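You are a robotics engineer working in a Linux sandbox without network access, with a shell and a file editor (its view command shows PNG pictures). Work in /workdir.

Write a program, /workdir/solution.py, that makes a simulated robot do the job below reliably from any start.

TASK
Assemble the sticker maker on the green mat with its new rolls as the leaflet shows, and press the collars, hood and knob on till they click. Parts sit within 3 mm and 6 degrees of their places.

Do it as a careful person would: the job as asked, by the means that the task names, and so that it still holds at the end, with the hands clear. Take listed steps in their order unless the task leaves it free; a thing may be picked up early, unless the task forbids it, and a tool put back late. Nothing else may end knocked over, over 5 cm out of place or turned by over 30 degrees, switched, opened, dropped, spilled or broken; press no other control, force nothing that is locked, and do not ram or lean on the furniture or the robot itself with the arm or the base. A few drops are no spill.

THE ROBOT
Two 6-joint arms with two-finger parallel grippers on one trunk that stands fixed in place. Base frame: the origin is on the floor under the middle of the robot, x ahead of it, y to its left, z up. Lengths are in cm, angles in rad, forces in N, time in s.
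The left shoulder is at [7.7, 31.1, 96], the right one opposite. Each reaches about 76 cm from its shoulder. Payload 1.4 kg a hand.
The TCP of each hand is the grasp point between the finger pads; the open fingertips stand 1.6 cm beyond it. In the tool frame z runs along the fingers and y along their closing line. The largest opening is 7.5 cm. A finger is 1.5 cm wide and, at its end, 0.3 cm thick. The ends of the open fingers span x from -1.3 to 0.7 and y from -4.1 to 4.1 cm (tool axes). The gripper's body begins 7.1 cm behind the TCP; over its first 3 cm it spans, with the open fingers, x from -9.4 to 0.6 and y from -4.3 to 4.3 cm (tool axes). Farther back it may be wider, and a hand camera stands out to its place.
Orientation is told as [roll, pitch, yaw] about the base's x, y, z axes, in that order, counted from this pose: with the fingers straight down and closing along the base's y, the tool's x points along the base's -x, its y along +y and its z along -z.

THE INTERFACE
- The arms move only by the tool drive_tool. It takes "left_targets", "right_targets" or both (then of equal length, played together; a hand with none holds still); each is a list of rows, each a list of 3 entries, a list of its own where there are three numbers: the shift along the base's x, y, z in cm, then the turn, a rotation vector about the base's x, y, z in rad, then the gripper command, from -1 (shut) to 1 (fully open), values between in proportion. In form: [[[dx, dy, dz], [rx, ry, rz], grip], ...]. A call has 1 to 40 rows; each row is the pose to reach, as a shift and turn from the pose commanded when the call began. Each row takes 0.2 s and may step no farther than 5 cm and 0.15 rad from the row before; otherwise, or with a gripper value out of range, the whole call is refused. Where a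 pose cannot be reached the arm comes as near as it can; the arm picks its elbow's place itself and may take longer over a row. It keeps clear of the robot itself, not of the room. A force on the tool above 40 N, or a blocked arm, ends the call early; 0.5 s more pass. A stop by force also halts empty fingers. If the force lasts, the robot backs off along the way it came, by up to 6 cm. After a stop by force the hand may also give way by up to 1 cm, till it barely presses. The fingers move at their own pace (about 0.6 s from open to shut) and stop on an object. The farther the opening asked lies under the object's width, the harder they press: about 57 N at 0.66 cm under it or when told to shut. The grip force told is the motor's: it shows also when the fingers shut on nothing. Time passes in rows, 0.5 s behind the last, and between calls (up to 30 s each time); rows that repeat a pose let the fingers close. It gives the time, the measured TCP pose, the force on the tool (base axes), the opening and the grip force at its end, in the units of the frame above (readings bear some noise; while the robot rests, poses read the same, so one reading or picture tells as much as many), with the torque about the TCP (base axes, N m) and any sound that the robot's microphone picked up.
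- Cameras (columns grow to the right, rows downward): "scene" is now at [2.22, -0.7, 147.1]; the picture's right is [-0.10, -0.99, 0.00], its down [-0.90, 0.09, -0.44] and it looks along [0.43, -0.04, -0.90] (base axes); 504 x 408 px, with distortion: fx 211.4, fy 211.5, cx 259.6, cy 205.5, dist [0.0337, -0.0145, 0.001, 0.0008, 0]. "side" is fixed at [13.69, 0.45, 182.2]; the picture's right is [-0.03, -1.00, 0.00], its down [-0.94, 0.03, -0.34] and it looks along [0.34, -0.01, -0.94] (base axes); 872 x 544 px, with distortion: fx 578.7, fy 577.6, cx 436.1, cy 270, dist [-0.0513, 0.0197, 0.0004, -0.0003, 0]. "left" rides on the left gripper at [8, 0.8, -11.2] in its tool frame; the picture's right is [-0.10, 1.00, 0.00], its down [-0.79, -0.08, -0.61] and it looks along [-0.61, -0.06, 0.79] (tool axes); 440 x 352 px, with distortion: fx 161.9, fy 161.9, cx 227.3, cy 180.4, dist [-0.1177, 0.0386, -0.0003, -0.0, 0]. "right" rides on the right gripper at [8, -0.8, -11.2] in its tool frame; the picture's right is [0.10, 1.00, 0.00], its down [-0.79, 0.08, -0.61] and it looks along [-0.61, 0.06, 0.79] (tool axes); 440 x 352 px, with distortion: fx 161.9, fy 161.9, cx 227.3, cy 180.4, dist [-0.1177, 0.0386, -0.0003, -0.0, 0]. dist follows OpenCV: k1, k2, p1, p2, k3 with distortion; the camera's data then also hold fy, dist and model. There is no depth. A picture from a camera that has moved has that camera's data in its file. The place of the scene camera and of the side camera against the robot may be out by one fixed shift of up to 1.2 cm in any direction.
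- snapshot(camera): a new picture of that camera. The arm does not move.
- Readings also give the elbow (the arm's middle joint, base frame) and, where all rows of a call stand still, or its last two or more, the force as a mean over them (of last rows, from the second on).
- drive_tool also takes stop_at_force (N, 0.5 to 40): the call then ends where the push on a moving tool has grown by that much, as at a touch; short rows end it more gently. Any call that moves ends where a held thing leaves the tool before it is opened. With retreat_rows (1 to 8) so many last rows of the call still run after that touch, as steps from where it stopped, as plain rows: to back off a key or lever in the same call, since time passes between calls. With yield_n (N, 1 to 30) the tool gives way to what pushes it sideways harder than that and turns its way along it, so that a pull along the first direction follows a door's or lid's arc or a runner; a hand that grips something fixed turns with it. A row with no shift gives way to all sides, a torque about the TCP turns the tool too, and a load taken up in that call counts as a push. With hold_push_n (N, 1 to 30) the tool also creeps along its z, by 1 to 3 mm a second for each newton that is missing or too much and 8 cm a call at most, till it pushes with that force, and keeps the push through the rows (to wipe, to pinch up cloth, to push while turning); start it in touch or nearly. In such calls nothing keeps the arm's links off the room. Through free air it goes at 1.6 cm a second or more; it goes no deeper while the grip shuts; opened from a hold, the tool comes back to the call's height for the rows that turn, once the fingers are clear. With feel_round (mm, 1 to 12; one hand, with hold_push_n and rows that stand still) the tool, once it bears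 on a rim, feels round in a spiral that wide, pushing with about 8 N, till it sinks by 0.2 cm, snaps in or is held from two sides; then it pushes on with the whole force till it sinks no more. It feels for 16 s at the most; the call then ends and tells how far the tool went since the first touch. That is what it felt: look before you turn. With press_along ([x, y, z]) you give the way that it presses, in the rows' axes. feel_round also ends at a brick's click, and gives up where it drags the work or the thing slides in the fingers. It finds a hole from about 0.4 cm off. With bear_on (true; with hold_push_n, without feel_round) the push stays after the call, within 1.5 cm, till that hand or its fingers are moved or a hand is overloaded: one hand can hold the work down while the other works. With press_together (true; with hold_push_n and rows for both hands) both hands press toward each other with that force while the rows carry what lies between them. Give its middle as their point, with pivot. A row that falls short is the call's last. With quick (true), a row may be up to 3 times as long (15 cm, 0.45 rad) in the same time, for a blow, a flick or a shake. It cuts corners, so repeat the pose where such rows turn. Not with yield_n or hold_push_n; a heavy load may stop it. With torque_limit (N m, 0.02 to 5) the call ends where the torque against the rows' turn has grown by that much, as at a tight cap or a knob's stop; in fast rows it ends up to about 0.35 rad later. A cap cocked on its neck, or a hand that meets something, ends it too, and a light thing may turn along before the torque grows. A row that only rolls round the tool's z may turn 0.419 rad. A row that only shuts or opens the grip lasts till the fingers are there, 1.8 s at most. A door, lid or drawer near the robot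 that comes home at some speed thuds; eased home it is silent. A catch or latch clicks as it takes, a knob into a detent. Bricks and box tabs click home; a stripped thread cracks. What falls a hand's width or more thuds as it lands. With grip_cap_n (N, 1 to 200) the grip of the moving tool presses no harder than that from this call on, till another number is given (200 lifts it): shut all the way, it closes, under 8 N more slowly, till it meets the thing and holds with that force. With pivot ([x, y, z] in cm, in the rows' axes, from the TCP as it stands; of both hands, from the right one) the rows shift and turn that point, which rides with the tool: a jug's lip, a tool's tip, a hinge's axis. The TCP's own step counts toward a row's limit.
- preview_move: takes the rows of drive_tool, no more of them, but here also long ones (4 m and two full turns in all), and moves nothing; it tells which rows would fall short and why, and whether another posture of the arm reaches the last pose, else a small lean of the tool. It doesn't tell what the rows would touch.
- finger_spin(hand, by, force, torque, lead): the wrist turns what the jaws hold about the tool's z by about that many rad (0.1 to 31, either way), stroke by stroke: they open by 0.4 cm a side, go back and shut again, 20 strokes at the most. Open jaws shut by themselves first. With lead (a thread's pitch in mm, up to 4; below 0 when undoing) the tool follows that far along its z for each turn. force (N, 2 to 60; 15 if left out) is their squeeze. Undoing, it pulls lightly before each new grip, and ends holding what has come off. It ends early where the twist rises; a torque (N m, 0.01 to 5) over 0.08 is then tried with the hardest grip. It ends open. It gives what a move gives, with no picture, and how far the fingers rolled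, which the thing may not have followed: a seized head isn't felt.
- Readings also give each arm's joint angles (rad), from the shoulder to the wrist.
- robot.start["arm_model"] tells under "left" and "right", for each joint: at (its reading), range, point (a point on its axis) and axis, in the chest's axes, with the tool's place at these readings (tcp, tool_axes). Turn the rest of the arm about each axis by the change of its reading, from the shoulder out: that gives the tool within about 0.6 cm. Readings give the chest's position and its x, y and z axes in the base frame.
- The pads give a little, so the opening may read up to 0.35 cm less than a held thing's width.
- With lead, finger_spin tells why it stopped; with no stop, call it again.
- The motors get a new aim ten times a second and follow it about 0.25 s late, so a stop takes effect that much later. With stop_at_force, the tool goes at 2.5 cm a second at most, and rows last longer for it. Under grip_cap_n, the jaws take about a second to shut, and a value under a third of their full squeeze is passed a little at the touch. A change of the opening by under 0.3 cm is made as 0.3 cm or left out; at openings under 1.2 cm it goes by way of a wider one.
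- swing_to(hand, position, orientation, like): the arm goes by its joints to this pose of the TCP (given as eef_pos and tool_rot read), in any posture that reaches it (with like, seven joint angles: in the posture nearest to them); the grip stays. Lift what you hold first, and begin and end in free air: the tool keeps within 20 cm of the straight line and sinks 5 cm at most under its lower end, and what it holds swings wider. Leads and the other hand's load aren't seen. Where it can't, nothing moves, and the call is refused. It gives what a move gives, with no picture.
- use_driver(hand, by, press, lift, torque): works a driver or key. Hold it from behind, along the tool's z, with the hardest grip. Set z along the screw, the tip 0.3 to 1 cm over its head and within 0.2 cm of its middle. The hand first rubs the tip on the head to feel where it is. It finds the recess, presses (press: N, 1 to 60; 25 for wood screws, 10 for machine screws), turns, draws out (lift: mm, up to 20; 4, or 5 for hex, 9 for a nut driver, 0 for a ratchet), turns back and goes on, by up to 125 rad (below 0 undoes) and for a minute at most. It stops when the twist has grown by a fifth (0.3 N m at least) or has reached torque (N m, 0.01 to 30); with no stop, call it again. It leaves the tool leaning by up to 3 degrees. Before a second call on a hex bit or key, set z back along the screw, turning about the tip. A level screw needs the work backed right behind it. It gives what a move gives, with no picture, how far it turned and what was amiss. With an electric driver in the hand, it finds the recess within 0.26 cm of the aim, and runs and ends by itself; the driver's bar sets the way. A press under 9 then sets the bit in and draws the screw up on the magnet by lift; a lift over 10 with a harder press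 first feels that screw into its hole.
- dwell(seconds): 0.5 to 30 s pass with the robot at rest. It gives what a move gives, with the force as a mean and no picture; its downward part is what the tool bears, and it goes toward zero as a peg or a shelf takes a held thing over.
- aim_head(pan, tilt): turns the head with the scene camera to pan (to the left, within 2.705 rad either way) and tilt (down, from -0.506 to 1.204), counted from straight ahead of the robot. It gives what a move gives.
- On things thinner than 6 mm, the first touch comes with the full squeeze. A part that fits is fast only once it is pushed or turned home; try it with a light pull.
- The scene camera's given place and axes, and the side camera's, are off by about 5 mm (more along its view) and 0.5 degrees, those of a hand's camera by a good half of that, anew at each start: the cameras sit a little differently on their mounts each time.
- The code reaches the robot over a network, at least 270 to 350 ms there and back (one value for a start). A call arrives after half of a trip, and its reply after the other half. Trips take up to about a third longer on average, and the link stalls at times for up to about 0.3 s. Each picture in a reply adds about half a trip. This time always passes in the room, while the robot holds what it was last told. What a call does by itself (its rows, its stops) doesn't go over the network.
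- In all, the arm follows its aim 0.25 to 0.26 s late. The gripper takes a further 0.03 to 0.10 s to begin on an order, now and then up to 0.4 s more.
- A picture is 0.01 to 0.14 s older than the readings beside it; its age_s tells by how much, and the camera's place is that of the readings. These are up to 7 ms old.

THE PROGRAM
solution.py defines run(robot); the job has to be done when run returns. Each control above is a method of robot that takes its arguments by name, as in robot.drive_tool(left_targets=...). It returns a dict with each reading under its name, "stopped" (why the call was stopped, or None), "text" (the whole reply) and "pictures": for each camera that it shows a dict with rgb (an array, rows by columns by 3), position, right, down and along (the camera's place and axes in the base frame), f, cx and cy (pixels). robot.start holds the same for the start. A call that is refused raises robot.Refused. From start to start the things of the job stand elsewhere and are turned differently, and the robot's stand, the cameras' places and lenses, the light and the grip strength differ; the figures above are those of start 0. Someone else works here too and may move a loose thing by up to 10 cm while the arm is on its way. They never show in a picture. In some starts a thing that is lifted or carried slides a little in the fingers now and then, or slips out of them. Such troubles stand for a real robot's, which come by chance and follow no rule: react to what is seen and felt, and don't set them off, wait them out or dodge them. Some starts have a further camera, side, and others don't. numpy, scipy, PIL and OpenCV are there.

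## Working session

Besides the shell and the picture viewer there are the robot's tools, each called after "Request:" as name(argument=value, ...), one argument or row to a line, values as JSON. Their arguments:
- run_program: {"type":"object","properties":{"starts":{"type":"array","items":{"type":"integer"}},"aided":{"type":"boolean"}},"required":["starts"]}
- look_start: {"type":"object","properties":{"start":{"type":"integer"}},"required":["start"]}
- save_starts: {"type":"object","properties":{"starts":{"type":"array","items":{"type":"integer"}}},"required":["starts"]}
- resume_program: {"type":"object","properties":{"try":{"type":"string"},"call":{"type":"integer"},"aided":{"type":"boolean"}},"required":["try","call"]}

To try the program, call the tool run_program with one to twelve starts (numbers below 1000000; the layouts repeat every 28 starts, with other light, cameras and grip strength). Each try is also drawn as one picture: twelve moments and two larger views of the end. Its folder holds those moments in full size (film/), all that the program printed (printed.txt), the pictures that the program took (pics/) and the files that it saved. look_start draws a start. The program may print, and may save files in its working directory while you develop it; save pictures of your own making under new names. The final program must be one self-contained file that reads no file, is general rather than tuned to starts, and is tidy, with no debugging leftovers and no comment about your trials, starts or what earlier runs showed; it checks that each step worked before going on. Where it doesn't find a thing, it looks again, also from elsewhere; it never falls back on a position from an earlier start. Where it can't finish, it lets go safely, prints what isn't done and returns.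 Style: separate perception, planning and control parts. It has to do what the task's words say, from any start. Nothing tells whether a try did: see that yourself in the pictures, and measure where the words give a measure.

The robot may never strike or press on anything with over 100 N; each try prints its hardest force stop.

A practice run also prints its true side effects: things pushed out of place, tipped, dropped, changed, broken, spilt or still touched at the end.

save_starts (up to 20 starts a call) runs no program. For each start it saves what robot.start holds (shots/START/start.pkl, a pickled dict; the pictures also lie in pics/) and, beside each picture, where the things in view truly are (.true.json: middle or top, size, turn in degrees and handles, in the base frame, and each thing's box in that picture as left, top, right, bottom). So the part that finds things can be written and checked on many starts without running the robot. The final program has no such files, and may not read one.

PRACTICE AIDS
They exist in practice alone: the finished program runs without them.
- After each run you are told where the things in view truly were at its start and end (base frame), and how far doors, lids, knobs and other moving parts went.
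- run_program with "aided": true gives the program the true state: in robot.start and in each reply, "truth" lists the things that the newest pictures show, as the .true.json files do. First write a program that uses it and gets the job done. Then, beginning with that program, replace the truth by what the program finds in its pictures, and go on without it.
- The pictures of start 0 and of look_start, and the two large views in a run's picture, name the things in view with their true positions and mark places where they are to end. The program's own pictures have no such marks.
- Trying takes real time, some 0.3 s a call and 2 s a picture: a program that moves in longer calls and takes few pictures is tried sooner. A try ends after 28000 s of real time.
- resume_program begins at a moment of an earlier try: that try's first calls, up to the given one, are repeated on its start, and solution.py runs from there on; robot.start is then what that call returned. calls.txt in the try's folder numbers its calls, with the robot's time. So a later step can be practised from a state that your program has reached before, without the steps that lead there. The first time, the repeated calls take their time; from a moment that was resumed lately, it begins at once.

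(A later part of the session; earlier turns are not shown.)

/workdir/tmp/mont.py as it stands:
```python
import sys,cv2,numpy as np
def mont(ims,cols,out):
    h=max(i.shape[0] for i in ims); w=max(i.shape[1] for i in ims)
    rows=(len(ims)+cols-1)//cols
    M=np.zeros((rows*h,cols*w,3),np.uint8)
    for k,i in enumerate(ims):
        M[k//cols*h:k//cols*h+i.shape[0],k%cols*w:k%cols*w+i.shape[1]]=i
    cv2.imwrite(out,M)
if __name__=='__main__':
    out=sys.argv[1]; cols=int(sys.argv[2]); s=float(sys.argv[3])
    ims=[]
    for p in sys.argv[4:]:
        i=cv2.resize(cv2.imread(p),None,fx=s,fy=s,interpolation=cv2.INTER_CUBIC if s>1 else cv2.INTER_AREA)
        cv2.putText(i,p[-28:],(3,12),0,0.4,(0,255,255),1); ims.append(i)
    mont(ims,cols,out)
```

View /workdir/tmp/a.png

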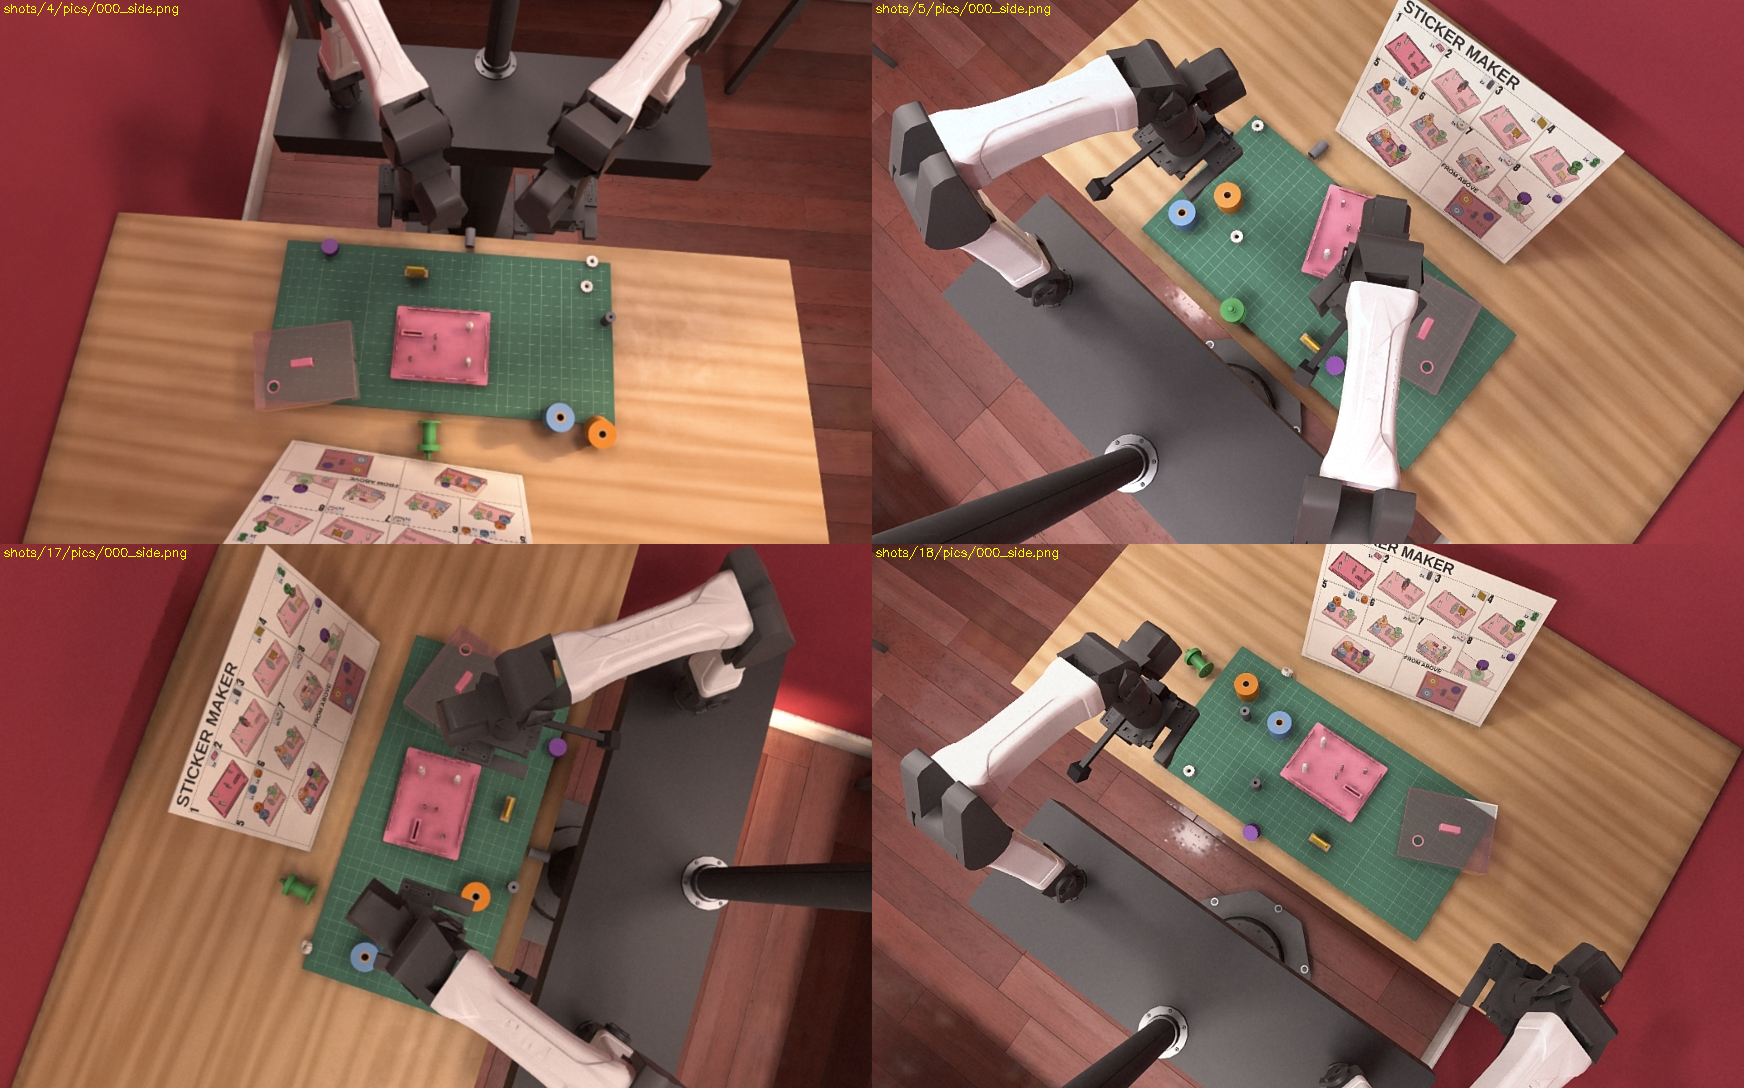

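View /workdir/tmp/b.png

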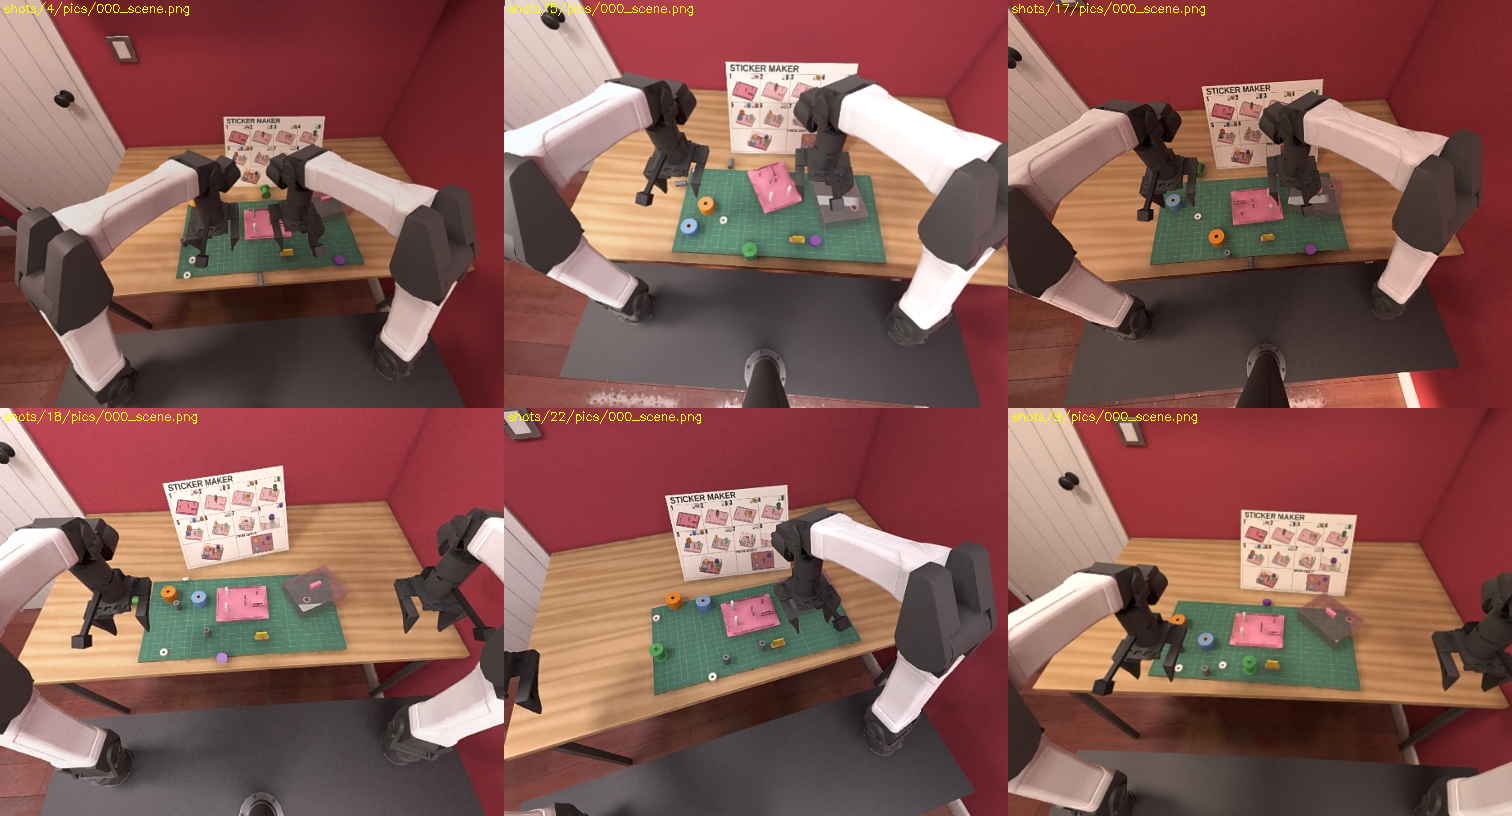

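```bash
cd /workdir; cat > solution.py <<'E'
import numpy as np, time, os, pickle, sys
from scipy.spatial.transform import Rotation as Ro
def run(robot):
    print(os.getcwd(), os.listdir('.'), os.path.exists('/workdir/tmp'), sys.version, os.cpu_count())
    print([a for a in dir(robot) if not a.startswith('__')])
    r=robot.start
    print(r.get('truth'))
    t=time.time()
    r=robot.drive_tool(right_targets=[[[0,0,1],[0,0,0],1]])
    print(time.time()-t, r.keys(), list(r['pictures']), r['text'])
    t=time.time()
    r=robot.snapshot(camera='right')
    print(time.time()-t, r.keys(), list(r['pictures']), r['text'])
    t=time.time()
    r=robot.preview_move(right_targets=[[[30,40,-10],[0,0,0],1],[[60,40,-10],[0,0,0],1],[[30,40,-10],[0,0,3],1]])
    print(time.time()-t, r)
    t=time.time()
    r=robot.dwell(seconds=0.5)
    print(time.time()-t, r.keys(), r['text'])
    t=time.time()
    rows=[[[ (i+1)*1.0,(i+1)*1.5,-(i+1)*0.3],[0,0,0],1] for i in range(20)]
    r=robot.drive_tool(right_targets=rows)
    print(time.time()-t, list(r['pictures']), r['text'])
    t=time.time()
    r=robot.snapshot(camera='scene')
    print(time.time()-t)
    t=time.time()
    r=robot.snapshot(camera='right')
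    print(time.time()-t)
    print(r.get('truth'))
E
```

```text
(no output)
```

Request:
run_program(
  starts=[1],
  aided=true,
)

```text
start 1: the program ran to its end; ended at 9 s after 7 calls; force stops 0; side effects: none; picture: runs/003_start1/film.png
truly, at the start (base frame, cm): sticker maker base middle [43.5, 3.0, 77.8], turned -90.0 degrees; adhesive roll middle [54.7, 25.2, 76.8], turned -142.0 degrees; pinch roller middle [34.5, 28.0, 76.8], turned 17.0 degrees; backing paper roll middle [56.9, 12.6, 76.6], turned -159.0 degrees; pinch roller middle [41.9, 16.0, 76.8], turned 73.0 degrees; take-up spool middle [47.9, 16.8, 78.2], turned -71.0 degrees; exit guide middle [29.5, -3.0, 76.9], turned -90.0 degrees; retaining collar middle [32.5, -7.3, 75.4], turned -96.0 degrees; retaining collar middle [50.1, 35.7, 75.4], turned 45.0 degrees; clear hood middle [47.1, -16.9, 78.5], turned 17.0 degrees; winding knob middle [23.4, 8.9, 75.6], turned 70.0 degrees; green project board middle [40.0, 3.0, 74.9], turned -90.0 degrees
truly, at the end (base frame, cm): sticker maker base middle [43.5, 3.0, 77.8], turned -90.0 degrees; adhesive roll middle [54.7, 25.2, 76.8], turned -142.0 degrees; pinch roller middle [34.5, 28.0, 76.8], turned 17.0 degrees; backing paper roll middle [56.9, 12.6, 76.6], turned -159.0 degrees; pinch roller middle [41.9, 16.0, 76.8], turned 73.0 degrees; take-up spool middle [47.9, 16.8, 78.2], turned -71.0 degrees; exit guide middle [29.5, -3.0, 76.9], turned -90.0 degrees; retaining collar middle [32.5, -7.3, 75.4], turned -96.0 degrees; retaining collar middle [50.1, 35.7, 75.4], turned 45.0 degrees; clear hood middle [47.1, -16.9, 78.5], turned 17.0 degrees; winding knob middle [23.4, 8.9, 75.6], turned 70.0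 degrees; green project board middle [40.0, 3.0, 74.9], turned -90.0 degrees; sticker maker leaflet middle [73.5, -2.7, 87.3], turned -84.0 degrees
]
left_elbow: [8.99, 29.61, 122.39]
right_eef_pos: [48.37, -13.02, 91.94]
right_tool_rot: [0.026, -0.054, 0.0]
right_wrist_force: [-1.5, -1.0, -1.6]
right_ft_torque: [0.03, -0.15, 0.0]
right_grip_width: 7.49
right_finger_force: 0.1
right_joint angles: [0.346, 0.958, 0.0, 0.654, 1.47, 1.566, 0.346]
right_elbow: [28.19, -22.01, 111.19]
right hand out of reach, approached as far as the arm can: row 18 (row 18: joint 4 at its end (1 is at the shoulder); short by 2.0 cm and 0.0 rad)
right joints allow a turn about the tool's z of: [1.745, -2.443]
chest position: [0.02, 0.0, 96.02]
chest axes: [[1.0, 0.0, 0.0], [0.0, 1.0, 0.0], [0.0, 0.0, 1.0]]
head pan, tilt: [0.021, 1.096]
1.6692390441894531
1.0787277221679688
[{'name': 'sticker maker base', 'centre': [43.5, 3.0, 77.8], 'size': [17.9, 13.9, 5.8], 'yaw': -90.0, 'tilt': 0, 'foot_top_z': [74.9, 80.6]}, {'name': 'adhesive roll', 'centre': [54.7, 25.2, 76.8], 'size': [5.0, 5.0, 3.8], 'yaw': -142.0, 'tilt': 0, 'foot_top_z': [74.9, 78.7]}, {'name': 'pinch roller', 'centre': [34.5, 28.0, 76.8], 'size': [2.0, 1.9, 3.8], 'yaw': 17.0, 'tilt': 0, 'foot_top_z': [74.9, 78.7]}, {'name': 'backing paper roll', 'centre': [56.9, 12.6, 76.6], 'size': [5.0, 5.0, 3.8], 'yaw': -159.0, 'tilt': 19, 'foot_top_z': [73.8, 79.4]}, {'name': 'pinch roller', 'centre': [41.9, 16.0, 76.8], 'size': [2.0, 1.9, 3.8], 'yaw': 73.0, 'tilt': 0, 'foot_top_z': [74.9, 78.7]}, {'name': 'take-up spool', 'centre': [47.9, 16.8, 78.2], 'size': [4.2, 4.2, 6.6], 'yaw': -71.0, 'tilt': 0, 'foot_top_z': [74.9, 81.5]}, {'name': 'exit guide', 'centre': [29.5, -3.0, 76.9], 'size': [3.4, 0.4, 4.0], 'yaw': -90.0, 'tilt': 0, 'foot_top_z':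 [74.9, 78.9]}, {'name': 'retaining collar', 'centre': [32.5, -7.3, 75.4], 'size': [2.4, 2.4, 1.0], 'yaw': -96.0, 'tilt': 0, 'foot_top_z': [74.9, 75.8]}, {'name': 'retaining collar', 'centre': [50.1, 35.7, 75.4], 'size': [2.4, 2.4, 1.0], 'yaw': 45.0, 'tilt': 0, 'foot_top_z': [74.9, 75.8]}, {'name': 'clear hood', 'centre': [47.1, -16.9, 78.5], 'size': [18.0, 14.0, 7.3], 'yaw': 17.0, 'tilt': 0, 'foot_top_z': [74.9, 82.2]}, {'name': 'winding knob', 'centre': [23.4, 8.9, 75.6], 'size': [3.4, 3.4, 1.8], 'yaw': 70.0, 'tilt': 28, 'foot_top_z': [73.7, 77.4]}, {'name': 'green project board', 'centre': [40.0, 3.0, 74.9], 'size': [66.0, 32.0, 1.9], 'yaw': -90.0, 'tilt': 0, 'foot_top_z': [74.0, 75.9]}, {'name': 'sticker maker leaflet', 'centre': [73.5, -2.7, 87.3], 'size': [42.0, 19.3, 26.5], 'yaw': -84.0, 'tilt': 0, 'foot_top_z': [74.0, 100.5]}]
```

```bash
cd /workdir; ls -R runs | head -40; cut -c1-700 runs/003_start1/printed.txt | grep -v "^left_\|^chest\|^head" | head -70; cat runs/003_start1/calls.txt | cut -c1-200
```

```text
runs:
003_start1

runs/003_start1:
calls.txt
film
film.png
pics
printed.txt
solution.py

runs/003_start1/film:
00_0s.png
01_0s.png
02_8s.png
03_8s.png
04_8s.png
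05_8s.png
06_8s.png
07_8s.png
08_8s.png
09_8s.png
10_9s.png
11_9s.png

runs/003_start1/pics:
000_left.json
000_left.png
000_right.json
000_right.png
000_scene.json
000_scene.png
000_side.json
000_side.png
002_right.json
002_right.png
007_scene.json
007_scene.png
008_right.json
008_right.png
/workdir/runs/003_start1 ['.link', 'solution.py', 'printed.txt', 'pics'] True 3.13.15 (main, Aug  5 2026, 12:25:43) [GCC 15.3.0] 2
['Refused', '_answer', '_n', 'start']
[{'name': 'sticker maker base', 'centre': [43.5, 3.0, 77.8], 'size': [17.9, 13.9, 5.8], 'yaw': -90.0, 'tilt': 0, 'foot_top_z': [74.9, 80.6]}, {'name': 'adhesive roll', 'centre': [54.7, 25.2, 76.8], 'size': [5.0, 5.0, 3.8], 'yaw': -142.0, 'tilt': 0, 'foot_top_z': [74.9, 78.7]}, {'name': 'pinch roller', 'centre': [34.5, 28.0, 76.8], 'size': [2.0, 1.9, 3.8], 'yaw': 17.0, 'tilt': 0, 'foot_top_z': [74.9, 78.7]}, {'name': 'backing paper roll', 'centre': [56.9, 12.6, 76.6], 'size': [5.0, 5.0, 3.8], 'yaw': -159.0, 'tilt': 19, 'foot_top_z': [73.8, 79.4]}, {'name': 'pinch roller', 'centre': [41.9, 16.0, 76.8], 'size': [2.0, 1.9, 3.8], 'yaw': 73.0, 'tilt': 0, 'foot_top_z': [74.9, 78.7]}, {'name': 'take
0.7383019924163818 dict_keys(['stopped', 'text', 'time_s', 'left_eef_pos', 'left_tool_rot', 'left_wrist_force', 'left_ft_torque', 'left_grip_width', 'left_finger_force', 'left_joint angles', 'left_elbow', 'right_eef_pos', 'right_tool_rot', 'right_wrist_force', 'right_ft_torque', 'right_grip_width', 'right_finger_force', 'right_joint angles', 'right_elbow', "right joints allow a turn about the tool's z of", 'chest position', 'chest axes', 'head pan, tilt', 'truth', 'pictures']) [] time_s: 0.9
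right_eef_pos: [30.11, -38.69, 97.26]
right_tool_rot: [0.005, 0.014, -0.002]
right_wrist_force: [-2.5, 0.1, -1.6]
right_ft_torque: [-0.01, -0.04, 0.03]
right_grip_width: 7.49
right_finger_force: 0.0
right_joint angles: [-0.297, 0.112, 0.0, 1.738, 1.306, 1.571, -0.295]
right_elbow: [10.71, -31.4, 122.21]
right joints allow a turn about the tool's z of: [2.443, -1.745]
1.0706117153167725 dict_keys(['stopped', 'text', 'taken', 'truth', 'pictures']) ['right'] taken
0.8278768062591553 {'stopped': None, 'text': 'right hand would fall short: row 1, 2, 3 (row 1: joint 4 at its end (1 is at the shoulder); short by 20.6 cm and 0.0 rad; no clear posture reaches the last pose from here)', 'right hand would fall short': 'row 1, 2, 3 (row 1: joint 4 at its end (1 is at the shoulder); short by 20.6 cm and 0.0 rad; no clear posture reaches the last pose from here)', 'truth': [{'name': 'sticker maker base', 'centre': [43.5, 3.0, 77.8], 'size': [17.9, 13.9, 5.8], 'yaw': -90.0, 'tilt': 0, 'foot_top_z': [74.9, 80.6]}, {'name': 'adhesive roll', 'centre': [54.7, 25.2, 76.8], 'size': [5.0, 5.0, 3.8], 'yaw': -142.0, 'tilt': 0, 'foot_top_z': [74.9, 78.7]}, {'name': 'pinch 
0.9751288890838623 dict_keys(['stopped', 'text', 'time_s', 'left_eef_pos', 'left_tool_rot', 'left_wrist_force', 'left_mean force', 'left_ft_torque', 'left_grip_width', 'left_finger_force', 'left_joint angles', 'left_elbow', 'right_eef_pos', 'right_tool_rot', 'right_wrist_force', 'right_mean force', 'right_ft_torque', 'right_grip_width', 'right_finger_force', 'right_joint angles', 'right_elbow', 'chest position', 'chest axes', 'head pan, tilt', 'truth', 'pictures']) time_s: 3.2
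right_eef_pos: [30.18, -38.66, 97.29]
right_tool_rot: [0.004, 0.01, 0.0]
right_wrist_force: [-0.3, 0.1, 0.0]
right_mean force: [-0.04, 0.27, -0.17]
right_ft_torque: [-0.03, -0.03, 0.0]
right_grip_width: 7.49
right_finger_force: 0.0
right_joint angles: [-0.295, 0.112, 0.0, 1.738, 1.304, 1.571, -0.295]
right_elbow: [10.71, -31.4, 122.21]
3.0919313430786133 [] time_s: 7.7
right_eef_pos: [48.37, -13.02, 91.94]
right_tool_rot: [0.026, -0.054, 0.0]
right_wrist_force: [-1.5, -1.0, -1.6]
right_ft_torque: [0.03, -0.15, 0.0]
right_grip_width: 7.49
right_finger_force: 0.1
right_joint angles: [0.346, 0.958, 0.0, 0.654, 1.47, 1.566, 0.346]
right_elbow: [28.19, -22.01, 111.19]
right hand out of reach, approached as far as the arm can: row 18 (row 18: joint 4 at its end (1 is at the shoulder); short by 2.0 cm and 0.0 rad)
right joints allow a turn about the tool's z of: [1.745, -2.443]
1.6692390441894531
1.0787277221679688
[{'name': 'sticker maker base', 'centre': [43.5, 3.0, 77.8], 'size': [17.9, 13.9, 5.8], 'yaw': -90.0, 'tilt': 0, 'foot_top_z': [74.9, 80.6]}, {'name': 'adhesive roll', 'centre': [54.7, 25.2, 76.8], 'size': [5.0, 5.0, 3.8], 'yaw': -142.0, 'tilt': 0, 'foot_top_z': [74.9, 78.7]}, {'name': 'pinch roller', 'centre': [34.5, 28.0, 76.8], 'size': [2.0, 1.9, 3.8], 'yaw': 17.0, 'tilt': 0, 'foot_top_z': [74.9, 78.7]}, {'name': 'backing paper roll', 'centre': [56.9, 12.6, 76.6], 'size': [5.0, 5.0, 3.8], 'yaw': -159.0, 'tilt': 19, 'foot_top_z': [73.8, 79.4]}, {'name': 'pinch roller', 'centre': [41.9, 16.0, 76.8], 'size': [2.0, 1.9, 3.8], 'yaw': 73.0, 'tilt': 0, 'foot_top_z': [74.9, 78.7]}, {'name': 'take
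1 0.9 s drive_tool
2 1.3 s snapshot
3 1.9 s preview_move
4 3.2 s dwell
5 7.7 s drive_tool
6 8.1 s snapshot
7 8.6 s snapshot
```

```bash
cd /workdir; cat > tmp/kin0.py <<'E'
import pickle,numpy as np
from scipy.spatial.transform import Rotation as Ro
np.set_printoptions(precision=3,suppress=True,linewidth=150)
for s in (0,1,5):
  d=pickle.load(open(f'shots/{s}/start.pkl','rb'))
  for h in ('left','right'):
    m=d['arm_model'][h]
    at=np.array(m['at']);P=np.array(m['point']);A=np.array(m['axis'])
    q0=np.array([0,0,0,np.pi/2,np.pi/2,np.pi/2,0])
    R=np.eye(3);t=np.zeros(3);out=[]
    for i in range(7):
        if i==2: continue
        out.append((R@P[i]+t,R@A[i]))
        Ri=Ro.from_rotvec(A[i]/np.linalg.norm(A[i])*(q0[i]-at[i])).as_matrix()
        t=R@(P[i]-Ri@P[i])+t;R=R@Ri
    print(s,h)
    if s==0:
      for p,a in out: print('  ',p,a)
    print('  tcp',R@np.array(m['tcp'])+t, (R@np.array(m['tool_axes']).T).T.ravel())
E
python3 tmp/kin0.py
```

```text
0 left
   [ 6.   30.   -4.09] [ 0.  0. -1.]
   [ 8.006 30.     0.   ] [0. 1. 0.]
   [ 8.    29.999 26.399] [0. 1. 0.]
   [32.498 30.    32.401] [0. 1. 0.]
   [36.454 30.003 25.004] [1. 0. 0.]
   [32.503 30.004 21.47 ] [-0.  0.  1.]
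  tcp [28.101 29.998  8.365] [-1. -0. -0.  0.  1. -0.  0. -0. -1.]
0 right
   [  6.   -30.    -4.09] [0. 0. 1.]
   [  7.997 -29.996   0.   ] [0. 1. 0.]
   [  7.996 -29.998  26.398] [0. 1. 0.]
   [ 32.495 -29.998  32.4  ] [0. 1. 0.]
   [ 36.447 -30.001  25.007] [-1.  0. -0.]
   [ 32.498 -29.997  21.469] [ 0.  0. -1.]
  tcp [ 28.095 -30.004   8.373] [-1. -0. -0. -0.  1.  0.  0.  0. -1.]
1 left
  tcp [28.1   30.005  8.364] [-1. -0.  0. -0.  1.  0. -0.  0. -1.]
1 right
  tcp [ 28.096 -30.006   8.37 ] [-1.  0.  0.  0.  1. -0. -0.  0. -1.]
5 left
  tcp [28.102 30.001  8.373] [-1. -0.  0. -0.  1. -0. -0.  0. -1.]
5 right
  tcp [ 28.094 -29.998   8.37 ] [-1.  0.  0. -0.  1. -0. -0. -0. -1.]
```

```bash
mkdir -p /workdir/dev && cd /workdir/dev; cat > kin.py <<'E'
import numpy as np
from scipy.spatial.transform import Rotation as Ro
DOWN=np.diag([-1.,1,-1])
def rot(v): return Ro.from_rotvec(v).as_matrix()
def rotvec(R): return Ro.from_matrix(R).as_rotvec()
def Rx(a): c,s=np.cos(a),np.sin(a); return np.array([[1,0,0],[0,c,-s],[0,s,c]])
def Ry(a): c,s=np.cos(a),np.sin(a); return np.array([[c,0,s],[0,1,0],[-s,0,c]])
def Rz(a): c,s=np.cos(a),np.sin(a); return np.array([[c,-s,0],[s,c,0],[0,0,1]])
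def T(R=np.eye(3),p=(0,0,0)):
    M=np.eye(4); M[:3,:3]=R; M[:3,3]=p; return M
def inv(M): return T(M[:3,:3].T,-M[:3,:3].T@M[:3,3])
def tool_pose(r,h):
    return T(Ro.from_euler('xyz',r[h+'_tool_rot']).as_matrix()@DOWN,r[h+'_eef_pos'])
def tool_R(yaw,pitch=0,roll=0): return Rz(yaw)@Ry(-pitch)@Rx(roll)@DOWN
SIDE={'left':1,'right':-1}
def fk(q,h):
    s=SIDE[h]
    if len(q)==7: q=np.delete(q,2)
    R=Rz(-s*q[0]); p=np.array([6,30*s,96.])+R@[2,0,0]
    R=R@Ry(q[1]); p=p+R@[0,0,26.4]
    R=R@Ry(q[2]-np.pi/2); p=p+R@[24.5,0,6]
    R=R@Ry(q[3]-np.pi/2); p=p+R@[0,0,-7.4]
    R=R@Rx(s*(q[4]-np.pi/2))@Rz(s*q[5]); p=p+R@[-4.4,0,-16.63]
    return T(R@DOWN,p)
LO=np.array([-2.583,-1.536,.24,-1.536,.035,-2.059]);HI=np.array([3.019,2.059,3.054,1.536,3.107,2.059])
def ik(M,h):
    s=SIDE[h]; R=M[:3,:3]@DOWN
    w=M[:3,3]-R@[-4.4,0,-16.63]-[6,30*s,96]
    ph=np.arctan2(w[1],w[0]); L=Rz(-ph)@R
    a=np.arctan2(L[0,2],L[2,2]); b=-np.arcsin(L[1,2]); c=np.arctan2(L[1,0],L[1,1])
    x=np.hypot(w[0],w[1])-2+7.4*np.sin(a); z=w[2]+7.4*np.cos(a)
    l1,l2=26.4,np.hypot(24.5,6); d=np.hypot(x,z)
    ce=(d*d-l1*l1-l2*l2)/(2*l1*l2)
    if abs(ce)>1: return None
    e=np.arccos(ce)
    q2=np.arctan2(x,z)-np.arctan2(l2*np.sin(e),l1+l2*ce); q3=e+np.arctan2(6,24.5)
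    return np.array([-s*ph,q2,q3,a-q2-q3+np.pi,s*b+np.pi/2,s*c])
def margin(M,h):
    q=ik(M,h)
    return -1 if q is None else min((q-LO).min(),(HI-q).min())
if __name__=='__main__':
    import pickle
    np.set_printoptions(precision=3,suppress=True,linewidth=150)
    for s in (0,4):
        d=pickle.load(open(f'../shots/{s}/start.pkl','rb'))
        for h in SIDE:
            q=d[h+'_joint angles']; M=tool_pose(d,h)
            print(fk(np.array(q),h)[:3,3]-M[:3,3],rotvec(fk(np.array(q),h)[:3,:3]@M[:3,:3].T),ik(M,h),q)
    for z in (76,79,82,86,90,95):
        out=[]
        for r in range(20,78,4):
            ok=[p for p in range(-60,91,2) if margin(T(tool_R(0,np.radians(p)),[6+r,30,z]),'left')>0.08]
            out.append('%d:%s'%(r,min(ok) if ok else None))
        print(z,' '.join(out))
E
python3 kin.py
```

```text
[ 0.028 -0.002  0.012] [ 0.001 -0.003  0.   ] [-0.569  0.093  1.688  1.353  1.591 -0.564] [-0.569, 0.091, 0.0, 1.689, 1.351, 1.59, -0.564]
[ 0.007 -0.037 -0.006] [-0.001 -0.001 -0.002] [-0.591  0.077  1.614  1.437  1.587 -0.591] [-0.592, 0.077, 0.0, 1.614, 1.436, 1.588, -0.59]
[-0.004  0.024  0.005] [0.    0.001 0.   ] [0.603 0.38  1.418 1.339 1.578 0.601] [0.602, 0.38, 0.0, 1.417, 1.34, 1.578, 0.6]
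[0.006 0.041 0.014] [ 0.001 -0.001  0.   ] [0.547 0.284 1.547 1.302 1.564 0.556] [0.548, 0.284, 0.0, 1.546, 1.302, 1.564, 0.557]
76 20:-58 24:-50 28:-42 32:-34 36:-26 40:-18 44:-10 48:-2 52:8 56:18 60:26 64:36 68:48 72:60 76:None
79 20:-54 24:-46 28:-38 32:-32 36:-24 40:-16 44:-10 48:0 52:8 56:18 60:28 64:38 68:48 72:60 76:84
82 20:-50 24:-42 28:-36 32:-28 36:-22 40:-14 44:-8 48:0 52:10 56:20 60:28 64:38 68:48 72:60 76:80
86 20:-44 24:-36 28:-30 32:-24 36:-16 40:-10 44:-4 48:4 52:12 56:22 60:30 64:40 68:50 72:62 76:78
90 20:-34 24:-28 28:-22 32:-18 36:-12 40:-6 44:0 48:8 52:16 56:24 60:34 64:42 68:52 72:64 76:78
95 20:-20 24:-16 28:-12 32:-8 36:-4 40:0 44:6 48:12 52:20 56:30 60:38 64:46 68:56 72:66 76:82
```

```bash
cd /workdir/dev; cat > ex.py <<'E'
import numpy as np, pickle, time
from kin import *
np.set_printoptions(precision=3,suppress=True,linewidth=150)
class X:
    def __init__(s,robot):
        s.robot=robot; s.r=robot.start; s.grip={h:1. for h in SIDE}; s.log=[]; s.n=0
    def pose(s,h): return tool_pose(s.r,h)
    def rel(s,h,dp,dr=(0,0,0),grip=None,step=4.,**k):
        dp=np.array(dp,float);dr=np.array(dr,float)
        if grip is not None: s.grip[h]=grip
        n=int(max(1,np.ceil(np.linalg.norm(dp)/step),np.ceil(np.linalg.norm(dr)/.14)))
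        rows=[[(dp*(i+1)/n).tolist(),(dr*(i+1)/n).tolist(),s.grip[h]] for i in range(n)]
        s.r=s.robot.drive_tool(**{h+'_targets':rows},**k)
        if s.r['stopped'] or 'out of reach' in s.r['text']: print('STOP',s.r['stopped'],[l for l in s.r['text'].split('\n') if 'reach' in l])
        return s.r
    def go(s,h,M,n=2,**k):
        for i in range(n):
            C=s.pose(h)
            s.rel(h,M[:3,3]-C[:3,3],rotvec(M[:3,:3]@C[:3,:3].T),**k)
        C=s.pose(h)
        return M[:3,3]-C[:3,3]
    def snap(s,c,tag=''):
        r=s.robot.snapshot(camera=c); p=r['pictures'][c]
        s.log.append(dict(tag=tag,cam=c,pic=p,r={k:v for k,v in s.r.items() if k not in('pictures','truth')},truth=r.get('truth')))
        pickle.dump(s.log,open('log.pkl','wb'))
        return r
    def look(s,h,pt,dist,yaw,pitch,tag='',off=0):
        R=tool_R(yaw,pitch)
        d=np.array([-.581,0,.814]); d=Ry(off)@d
        cam=np.array([8,.8*SIDE[h],-11.2])
        M=T(R,np.array(pt)-R@(cam+d*dist))
        if margin(M,h)<0.03: print('unreach',tag,M[:3,3]); return
        e=s.go(h,M,n=1); print(tag,M[:3,3],e); s.snap(h,tag)
E
cd ..; cat > solution.py <<'E'
import sys; sys.path.insert(0,'/workdir/dev')
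from ex import *
def run(robot):
    x=X(robot); rad=np.radians
    tr={}
    for t in robot.start['truth']: tr.setdefault(t['name'],[]).append(np.array(t['centre']))
    B=np.array([43.5,3,76.])
    x.look('left',B,28,rad(-35),rad(0),'base0')
    x.look('left',B,22,rad(-35),rad(0),'base1')
    x.look('left',B,22,rad(0),rad(0),'base2')
    x.look('left',B,22,rad(-90),rad(0),'base3')
    x.look('left',B+[0,-3,0],20,rad(-60),rad(20),'base4')
    x.look('left',B+[0,0,2],20,rad(-35),rad(30),'base5',off=rad(10))
    x.look('left',B,24,rad(-35),rad(-10),'base6',off=rad(20))
    x.look('left',[47.9,16.8,79],21,rad(-20),rad(0),'spool')
    x.look('left',[47.9,16.8,80],22,rad(-20),rad(30),'spool2')
    x.look('left',[50.1,35.7,75.4],18,rad(0),rad(5),'collar')
    x.look('left',[34.5,28,77],17,rad(0),rad(0),'roller')
    x.look('left',[54.7,25.2,77],18,rad(0),rad(10),'roll')
    x.go('left',T(tool_R(0,0),[28,40,95]),n=1)
    x.look('right',[47.1,-16.9,79],26,rad(15),rad(0),'hood')
    x.look('right',[47.1,-16.9,79],22,rad(15),rad(25),'hood2')
    x.look('right',[47.1,-16.9,79],24,rad(90),rad(0),'hood3')
    x.look('right',[29.5,-3,77],18,rad(45),rad(0),'guide')
    x.look('right',[29.5,-3,77],18,rad(90),rad(0),'guide2')
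    x.look('right',[23.4,8.9,75.6],18,rad(90),rad(5),'knob')
E
```

```text
(no output)
```

Request:
run_program(
  starts=[1],
  aided=true,
)

```text
start 1: the program ran to its end; ended at 47 s after 35 calls; force stops 0; side effects: none; picture: runs/004_start1/film.png
truly, at the start (base frame, cm): sticker maker base middle [43.5, 3.0, 77.8], turned -90.0 degrees; adhesive roll middle [54.7, 25.2, 76.8], turned -142.0 degrees; pinch roller middle [34.5, 28.0, 76.8], turned 17.0 degrees; backing paper roll middle [56.9, 12.6, 76.6], turned -159.0 degrees; pinch roller middle [41.9, 16.0, 76.8], turned 73.0 degrees; take-up spool middle [47.9, 16.8, 78.2], turned -71.0 degrees; exit guide middle [29.5, -3.0, 76.9], turned -90.0 degrees; retaining collar middle [32.5, -7.3, 75.4], turned -96.0 degrees; retaining collar middle [50.1, 35.7, 75.4], turned 45.0 degrees; clear hood middle [47.1, -16.9, 78.5], turned 17.0 degrees; winding knob middle [23.4, 8.9, 75.6], turned 70.0 degrees; green project board middle [40.0, 3.0, 74.9], turned -90.0 degrees
truly, at the end (base frame, cm): sticker maker base middle [43.5, 3.0, 77.8], turned -90.0 degrees; adhesive roll middle [54.7, 25.2, 76.8], turned -142.0 degrees; pinch roller middle [34.5, 28.0, 76.8], turned 17.0 degrees; backing paper roll middle [56.9, 12.6, 76.6], turned -159.0 degrees; pinch roller middle [41.9, 16.0, 76.8], turned 73.0 degrees; take-up spool middle [47.9, 16.8, 78.2], turned -71.0 degrees; exit guide middle [29.5, -3.0, 76.9], turned -90.0 degrees; retaining collar middle [32.5, -7.3, 75.4], turned -96.0 degrees; retaining collar middle [50.1, 35.7, 75.4], turned 45.0 degrees; clear hood middle [47.1, -16.9, 78.5], turned 16.0 degrees; winding knob middle [23.4, 8.9, 75.6],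 turned 70.0 degrees; green project board middle [40.0, 3.0, 74.9], turned -90.0 degrees
base0 [36.268  7.087 87.592] [ 0.038  0.067 -0.188]
base1 [39.124  5.088 82.708] [ 0.084 -0.062 -0.062]
base2 [38.718  2.2   82.708] [-0.112 -0.02   0.048]
base3 [42.7    7.782 82.708] [ 0.29  -0.048  0.578]
base4 [40.238  4.051 79.536] [-0.352 -0.179 -0.224]
base5 [39.798  4.616 83.624] [0.098 0.116 0.094]
unreach base6 [46.011  0.265 87.472]
spool [43.679 17.485 84.894] [ 0.039  0.025 -0.366]
spool2 [40.583 18.612 83.418] [-0.077  0.162  0.318]
collar [47.35  34.9   78.625] [-0.24  -0.08  -0.475]
roller [32.623 27.2   79.638] [0.223 0.01  0.378]
roll [51.68  24.4   79.973] [ 0.06  -0.09  -0.287]
hood [ 40.029 -17.966  88.964] [-0.001 -0.116 -0.156]
hood2 [ 39.968 -17.983  83.059] [-0.012  0.077  0.299]
hood3 [ 46.3   -22.844  87.336] [ 0.15  -0.154 -0.214]
guide [27.196 -4.172 80.452] [-0.114  0.078 -0.158]
guide2 [28.7   -5.458 80.452] [-0.07   0.212  0.412]
STOP None ["right hand out of reach, approached as far as the arm can: row 4 (row 4: the arm would meet the robot's body; short by 0.6 cm and 0.0 rad)"]
knob [22.6    6.15  78.825] [-0.44   0.57  -0.385]
```

```bash
cd /workdir; ls runs/004_start1/pics/*.png | tr '\n' ' '; P=runs/004_start1/pics; python3 tmp/mont.py tmp/a.png 2 2 $(ls $P/*.png | grep -v 000_ | sed -n '2,5p');
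```

```text
runs/004_start1/pics/000_left.png runs/004_start1/pics/000_right.png runs/004_start1/pics/000_scene.png runs/004_start1/pics/000_side.png runs/004_start1/pics/002_left.png runs/004_start1/pics/004_left.png runs/004_start1/pics/007_left.png runs/004_start1/pics/009_left.png runs/004_start1/pics/012_left.png runs/004_start1/pics/014_left.png runs/004_start1/pics/016_left.png runs/004_start1/pics/019_left.png runs/004_start1/pics/021_left.png runs/004_start1/pics/024_left.png runs/004_start1/pics/026_left.png runs/004_start1/pics/030_right.png runs/004_start1/pics/032_right.png runs/004_start1/pics/035_right.png runs/004_start1/pics/037_right.png runs/004_start1/pics/040_right.png runs/004_start1/pics/042_right.png 
```

View /workdir/tmp/a.png

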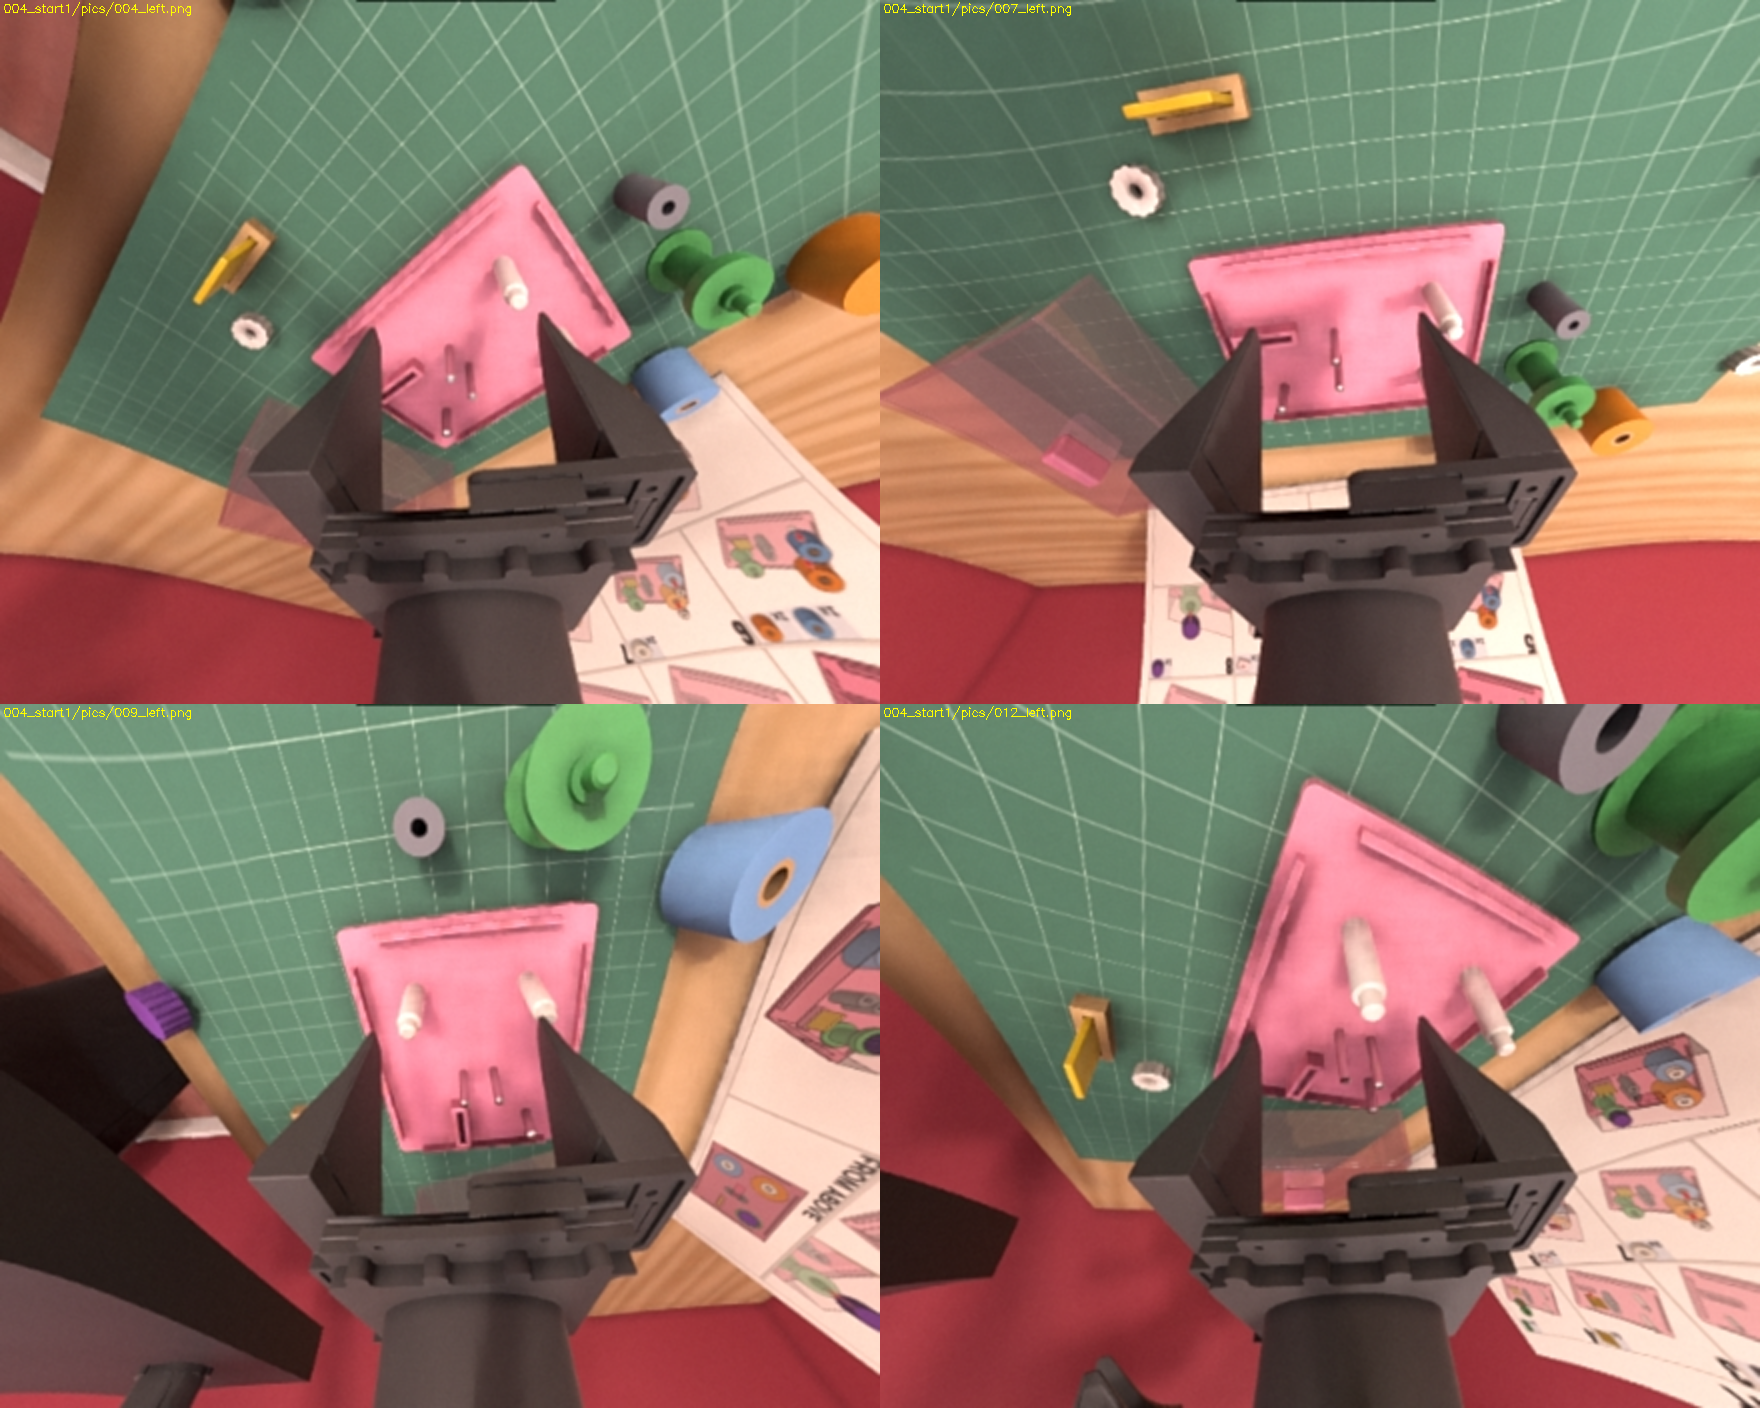

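```bash
cd /workdir; P=runs/004_start1/pics; python3 - <<'E'
import sys; sys.path.insert(0,'tmp')
from mont import *
P='runs/004_start1/pics/'
ims=[]
for n in ['016_left','019_left','021_left','024_left','026_left','037_right','040_right','042_right','014_left']:
    i=cv2.imread(P+n+'.png')[105:235,150:305]
    ims.append(cv2.resize(i,None,fx=3.5,fy=3.5,interpolation=cv2.INTER_CUBIC))
mont(ims,3,'tmp/a.png')
ims=[cv2.resize(cv2.imread(P+n+'.png')[40:280,60:400],None,fx=2.2,fy=2.2,interpolation=cv2.INTER_CUBIC) for n in ['030_right','032_right','035_right','042_right']]
mont(ims,2,'tmp/b.png')
E
```

```text
(no output)
```

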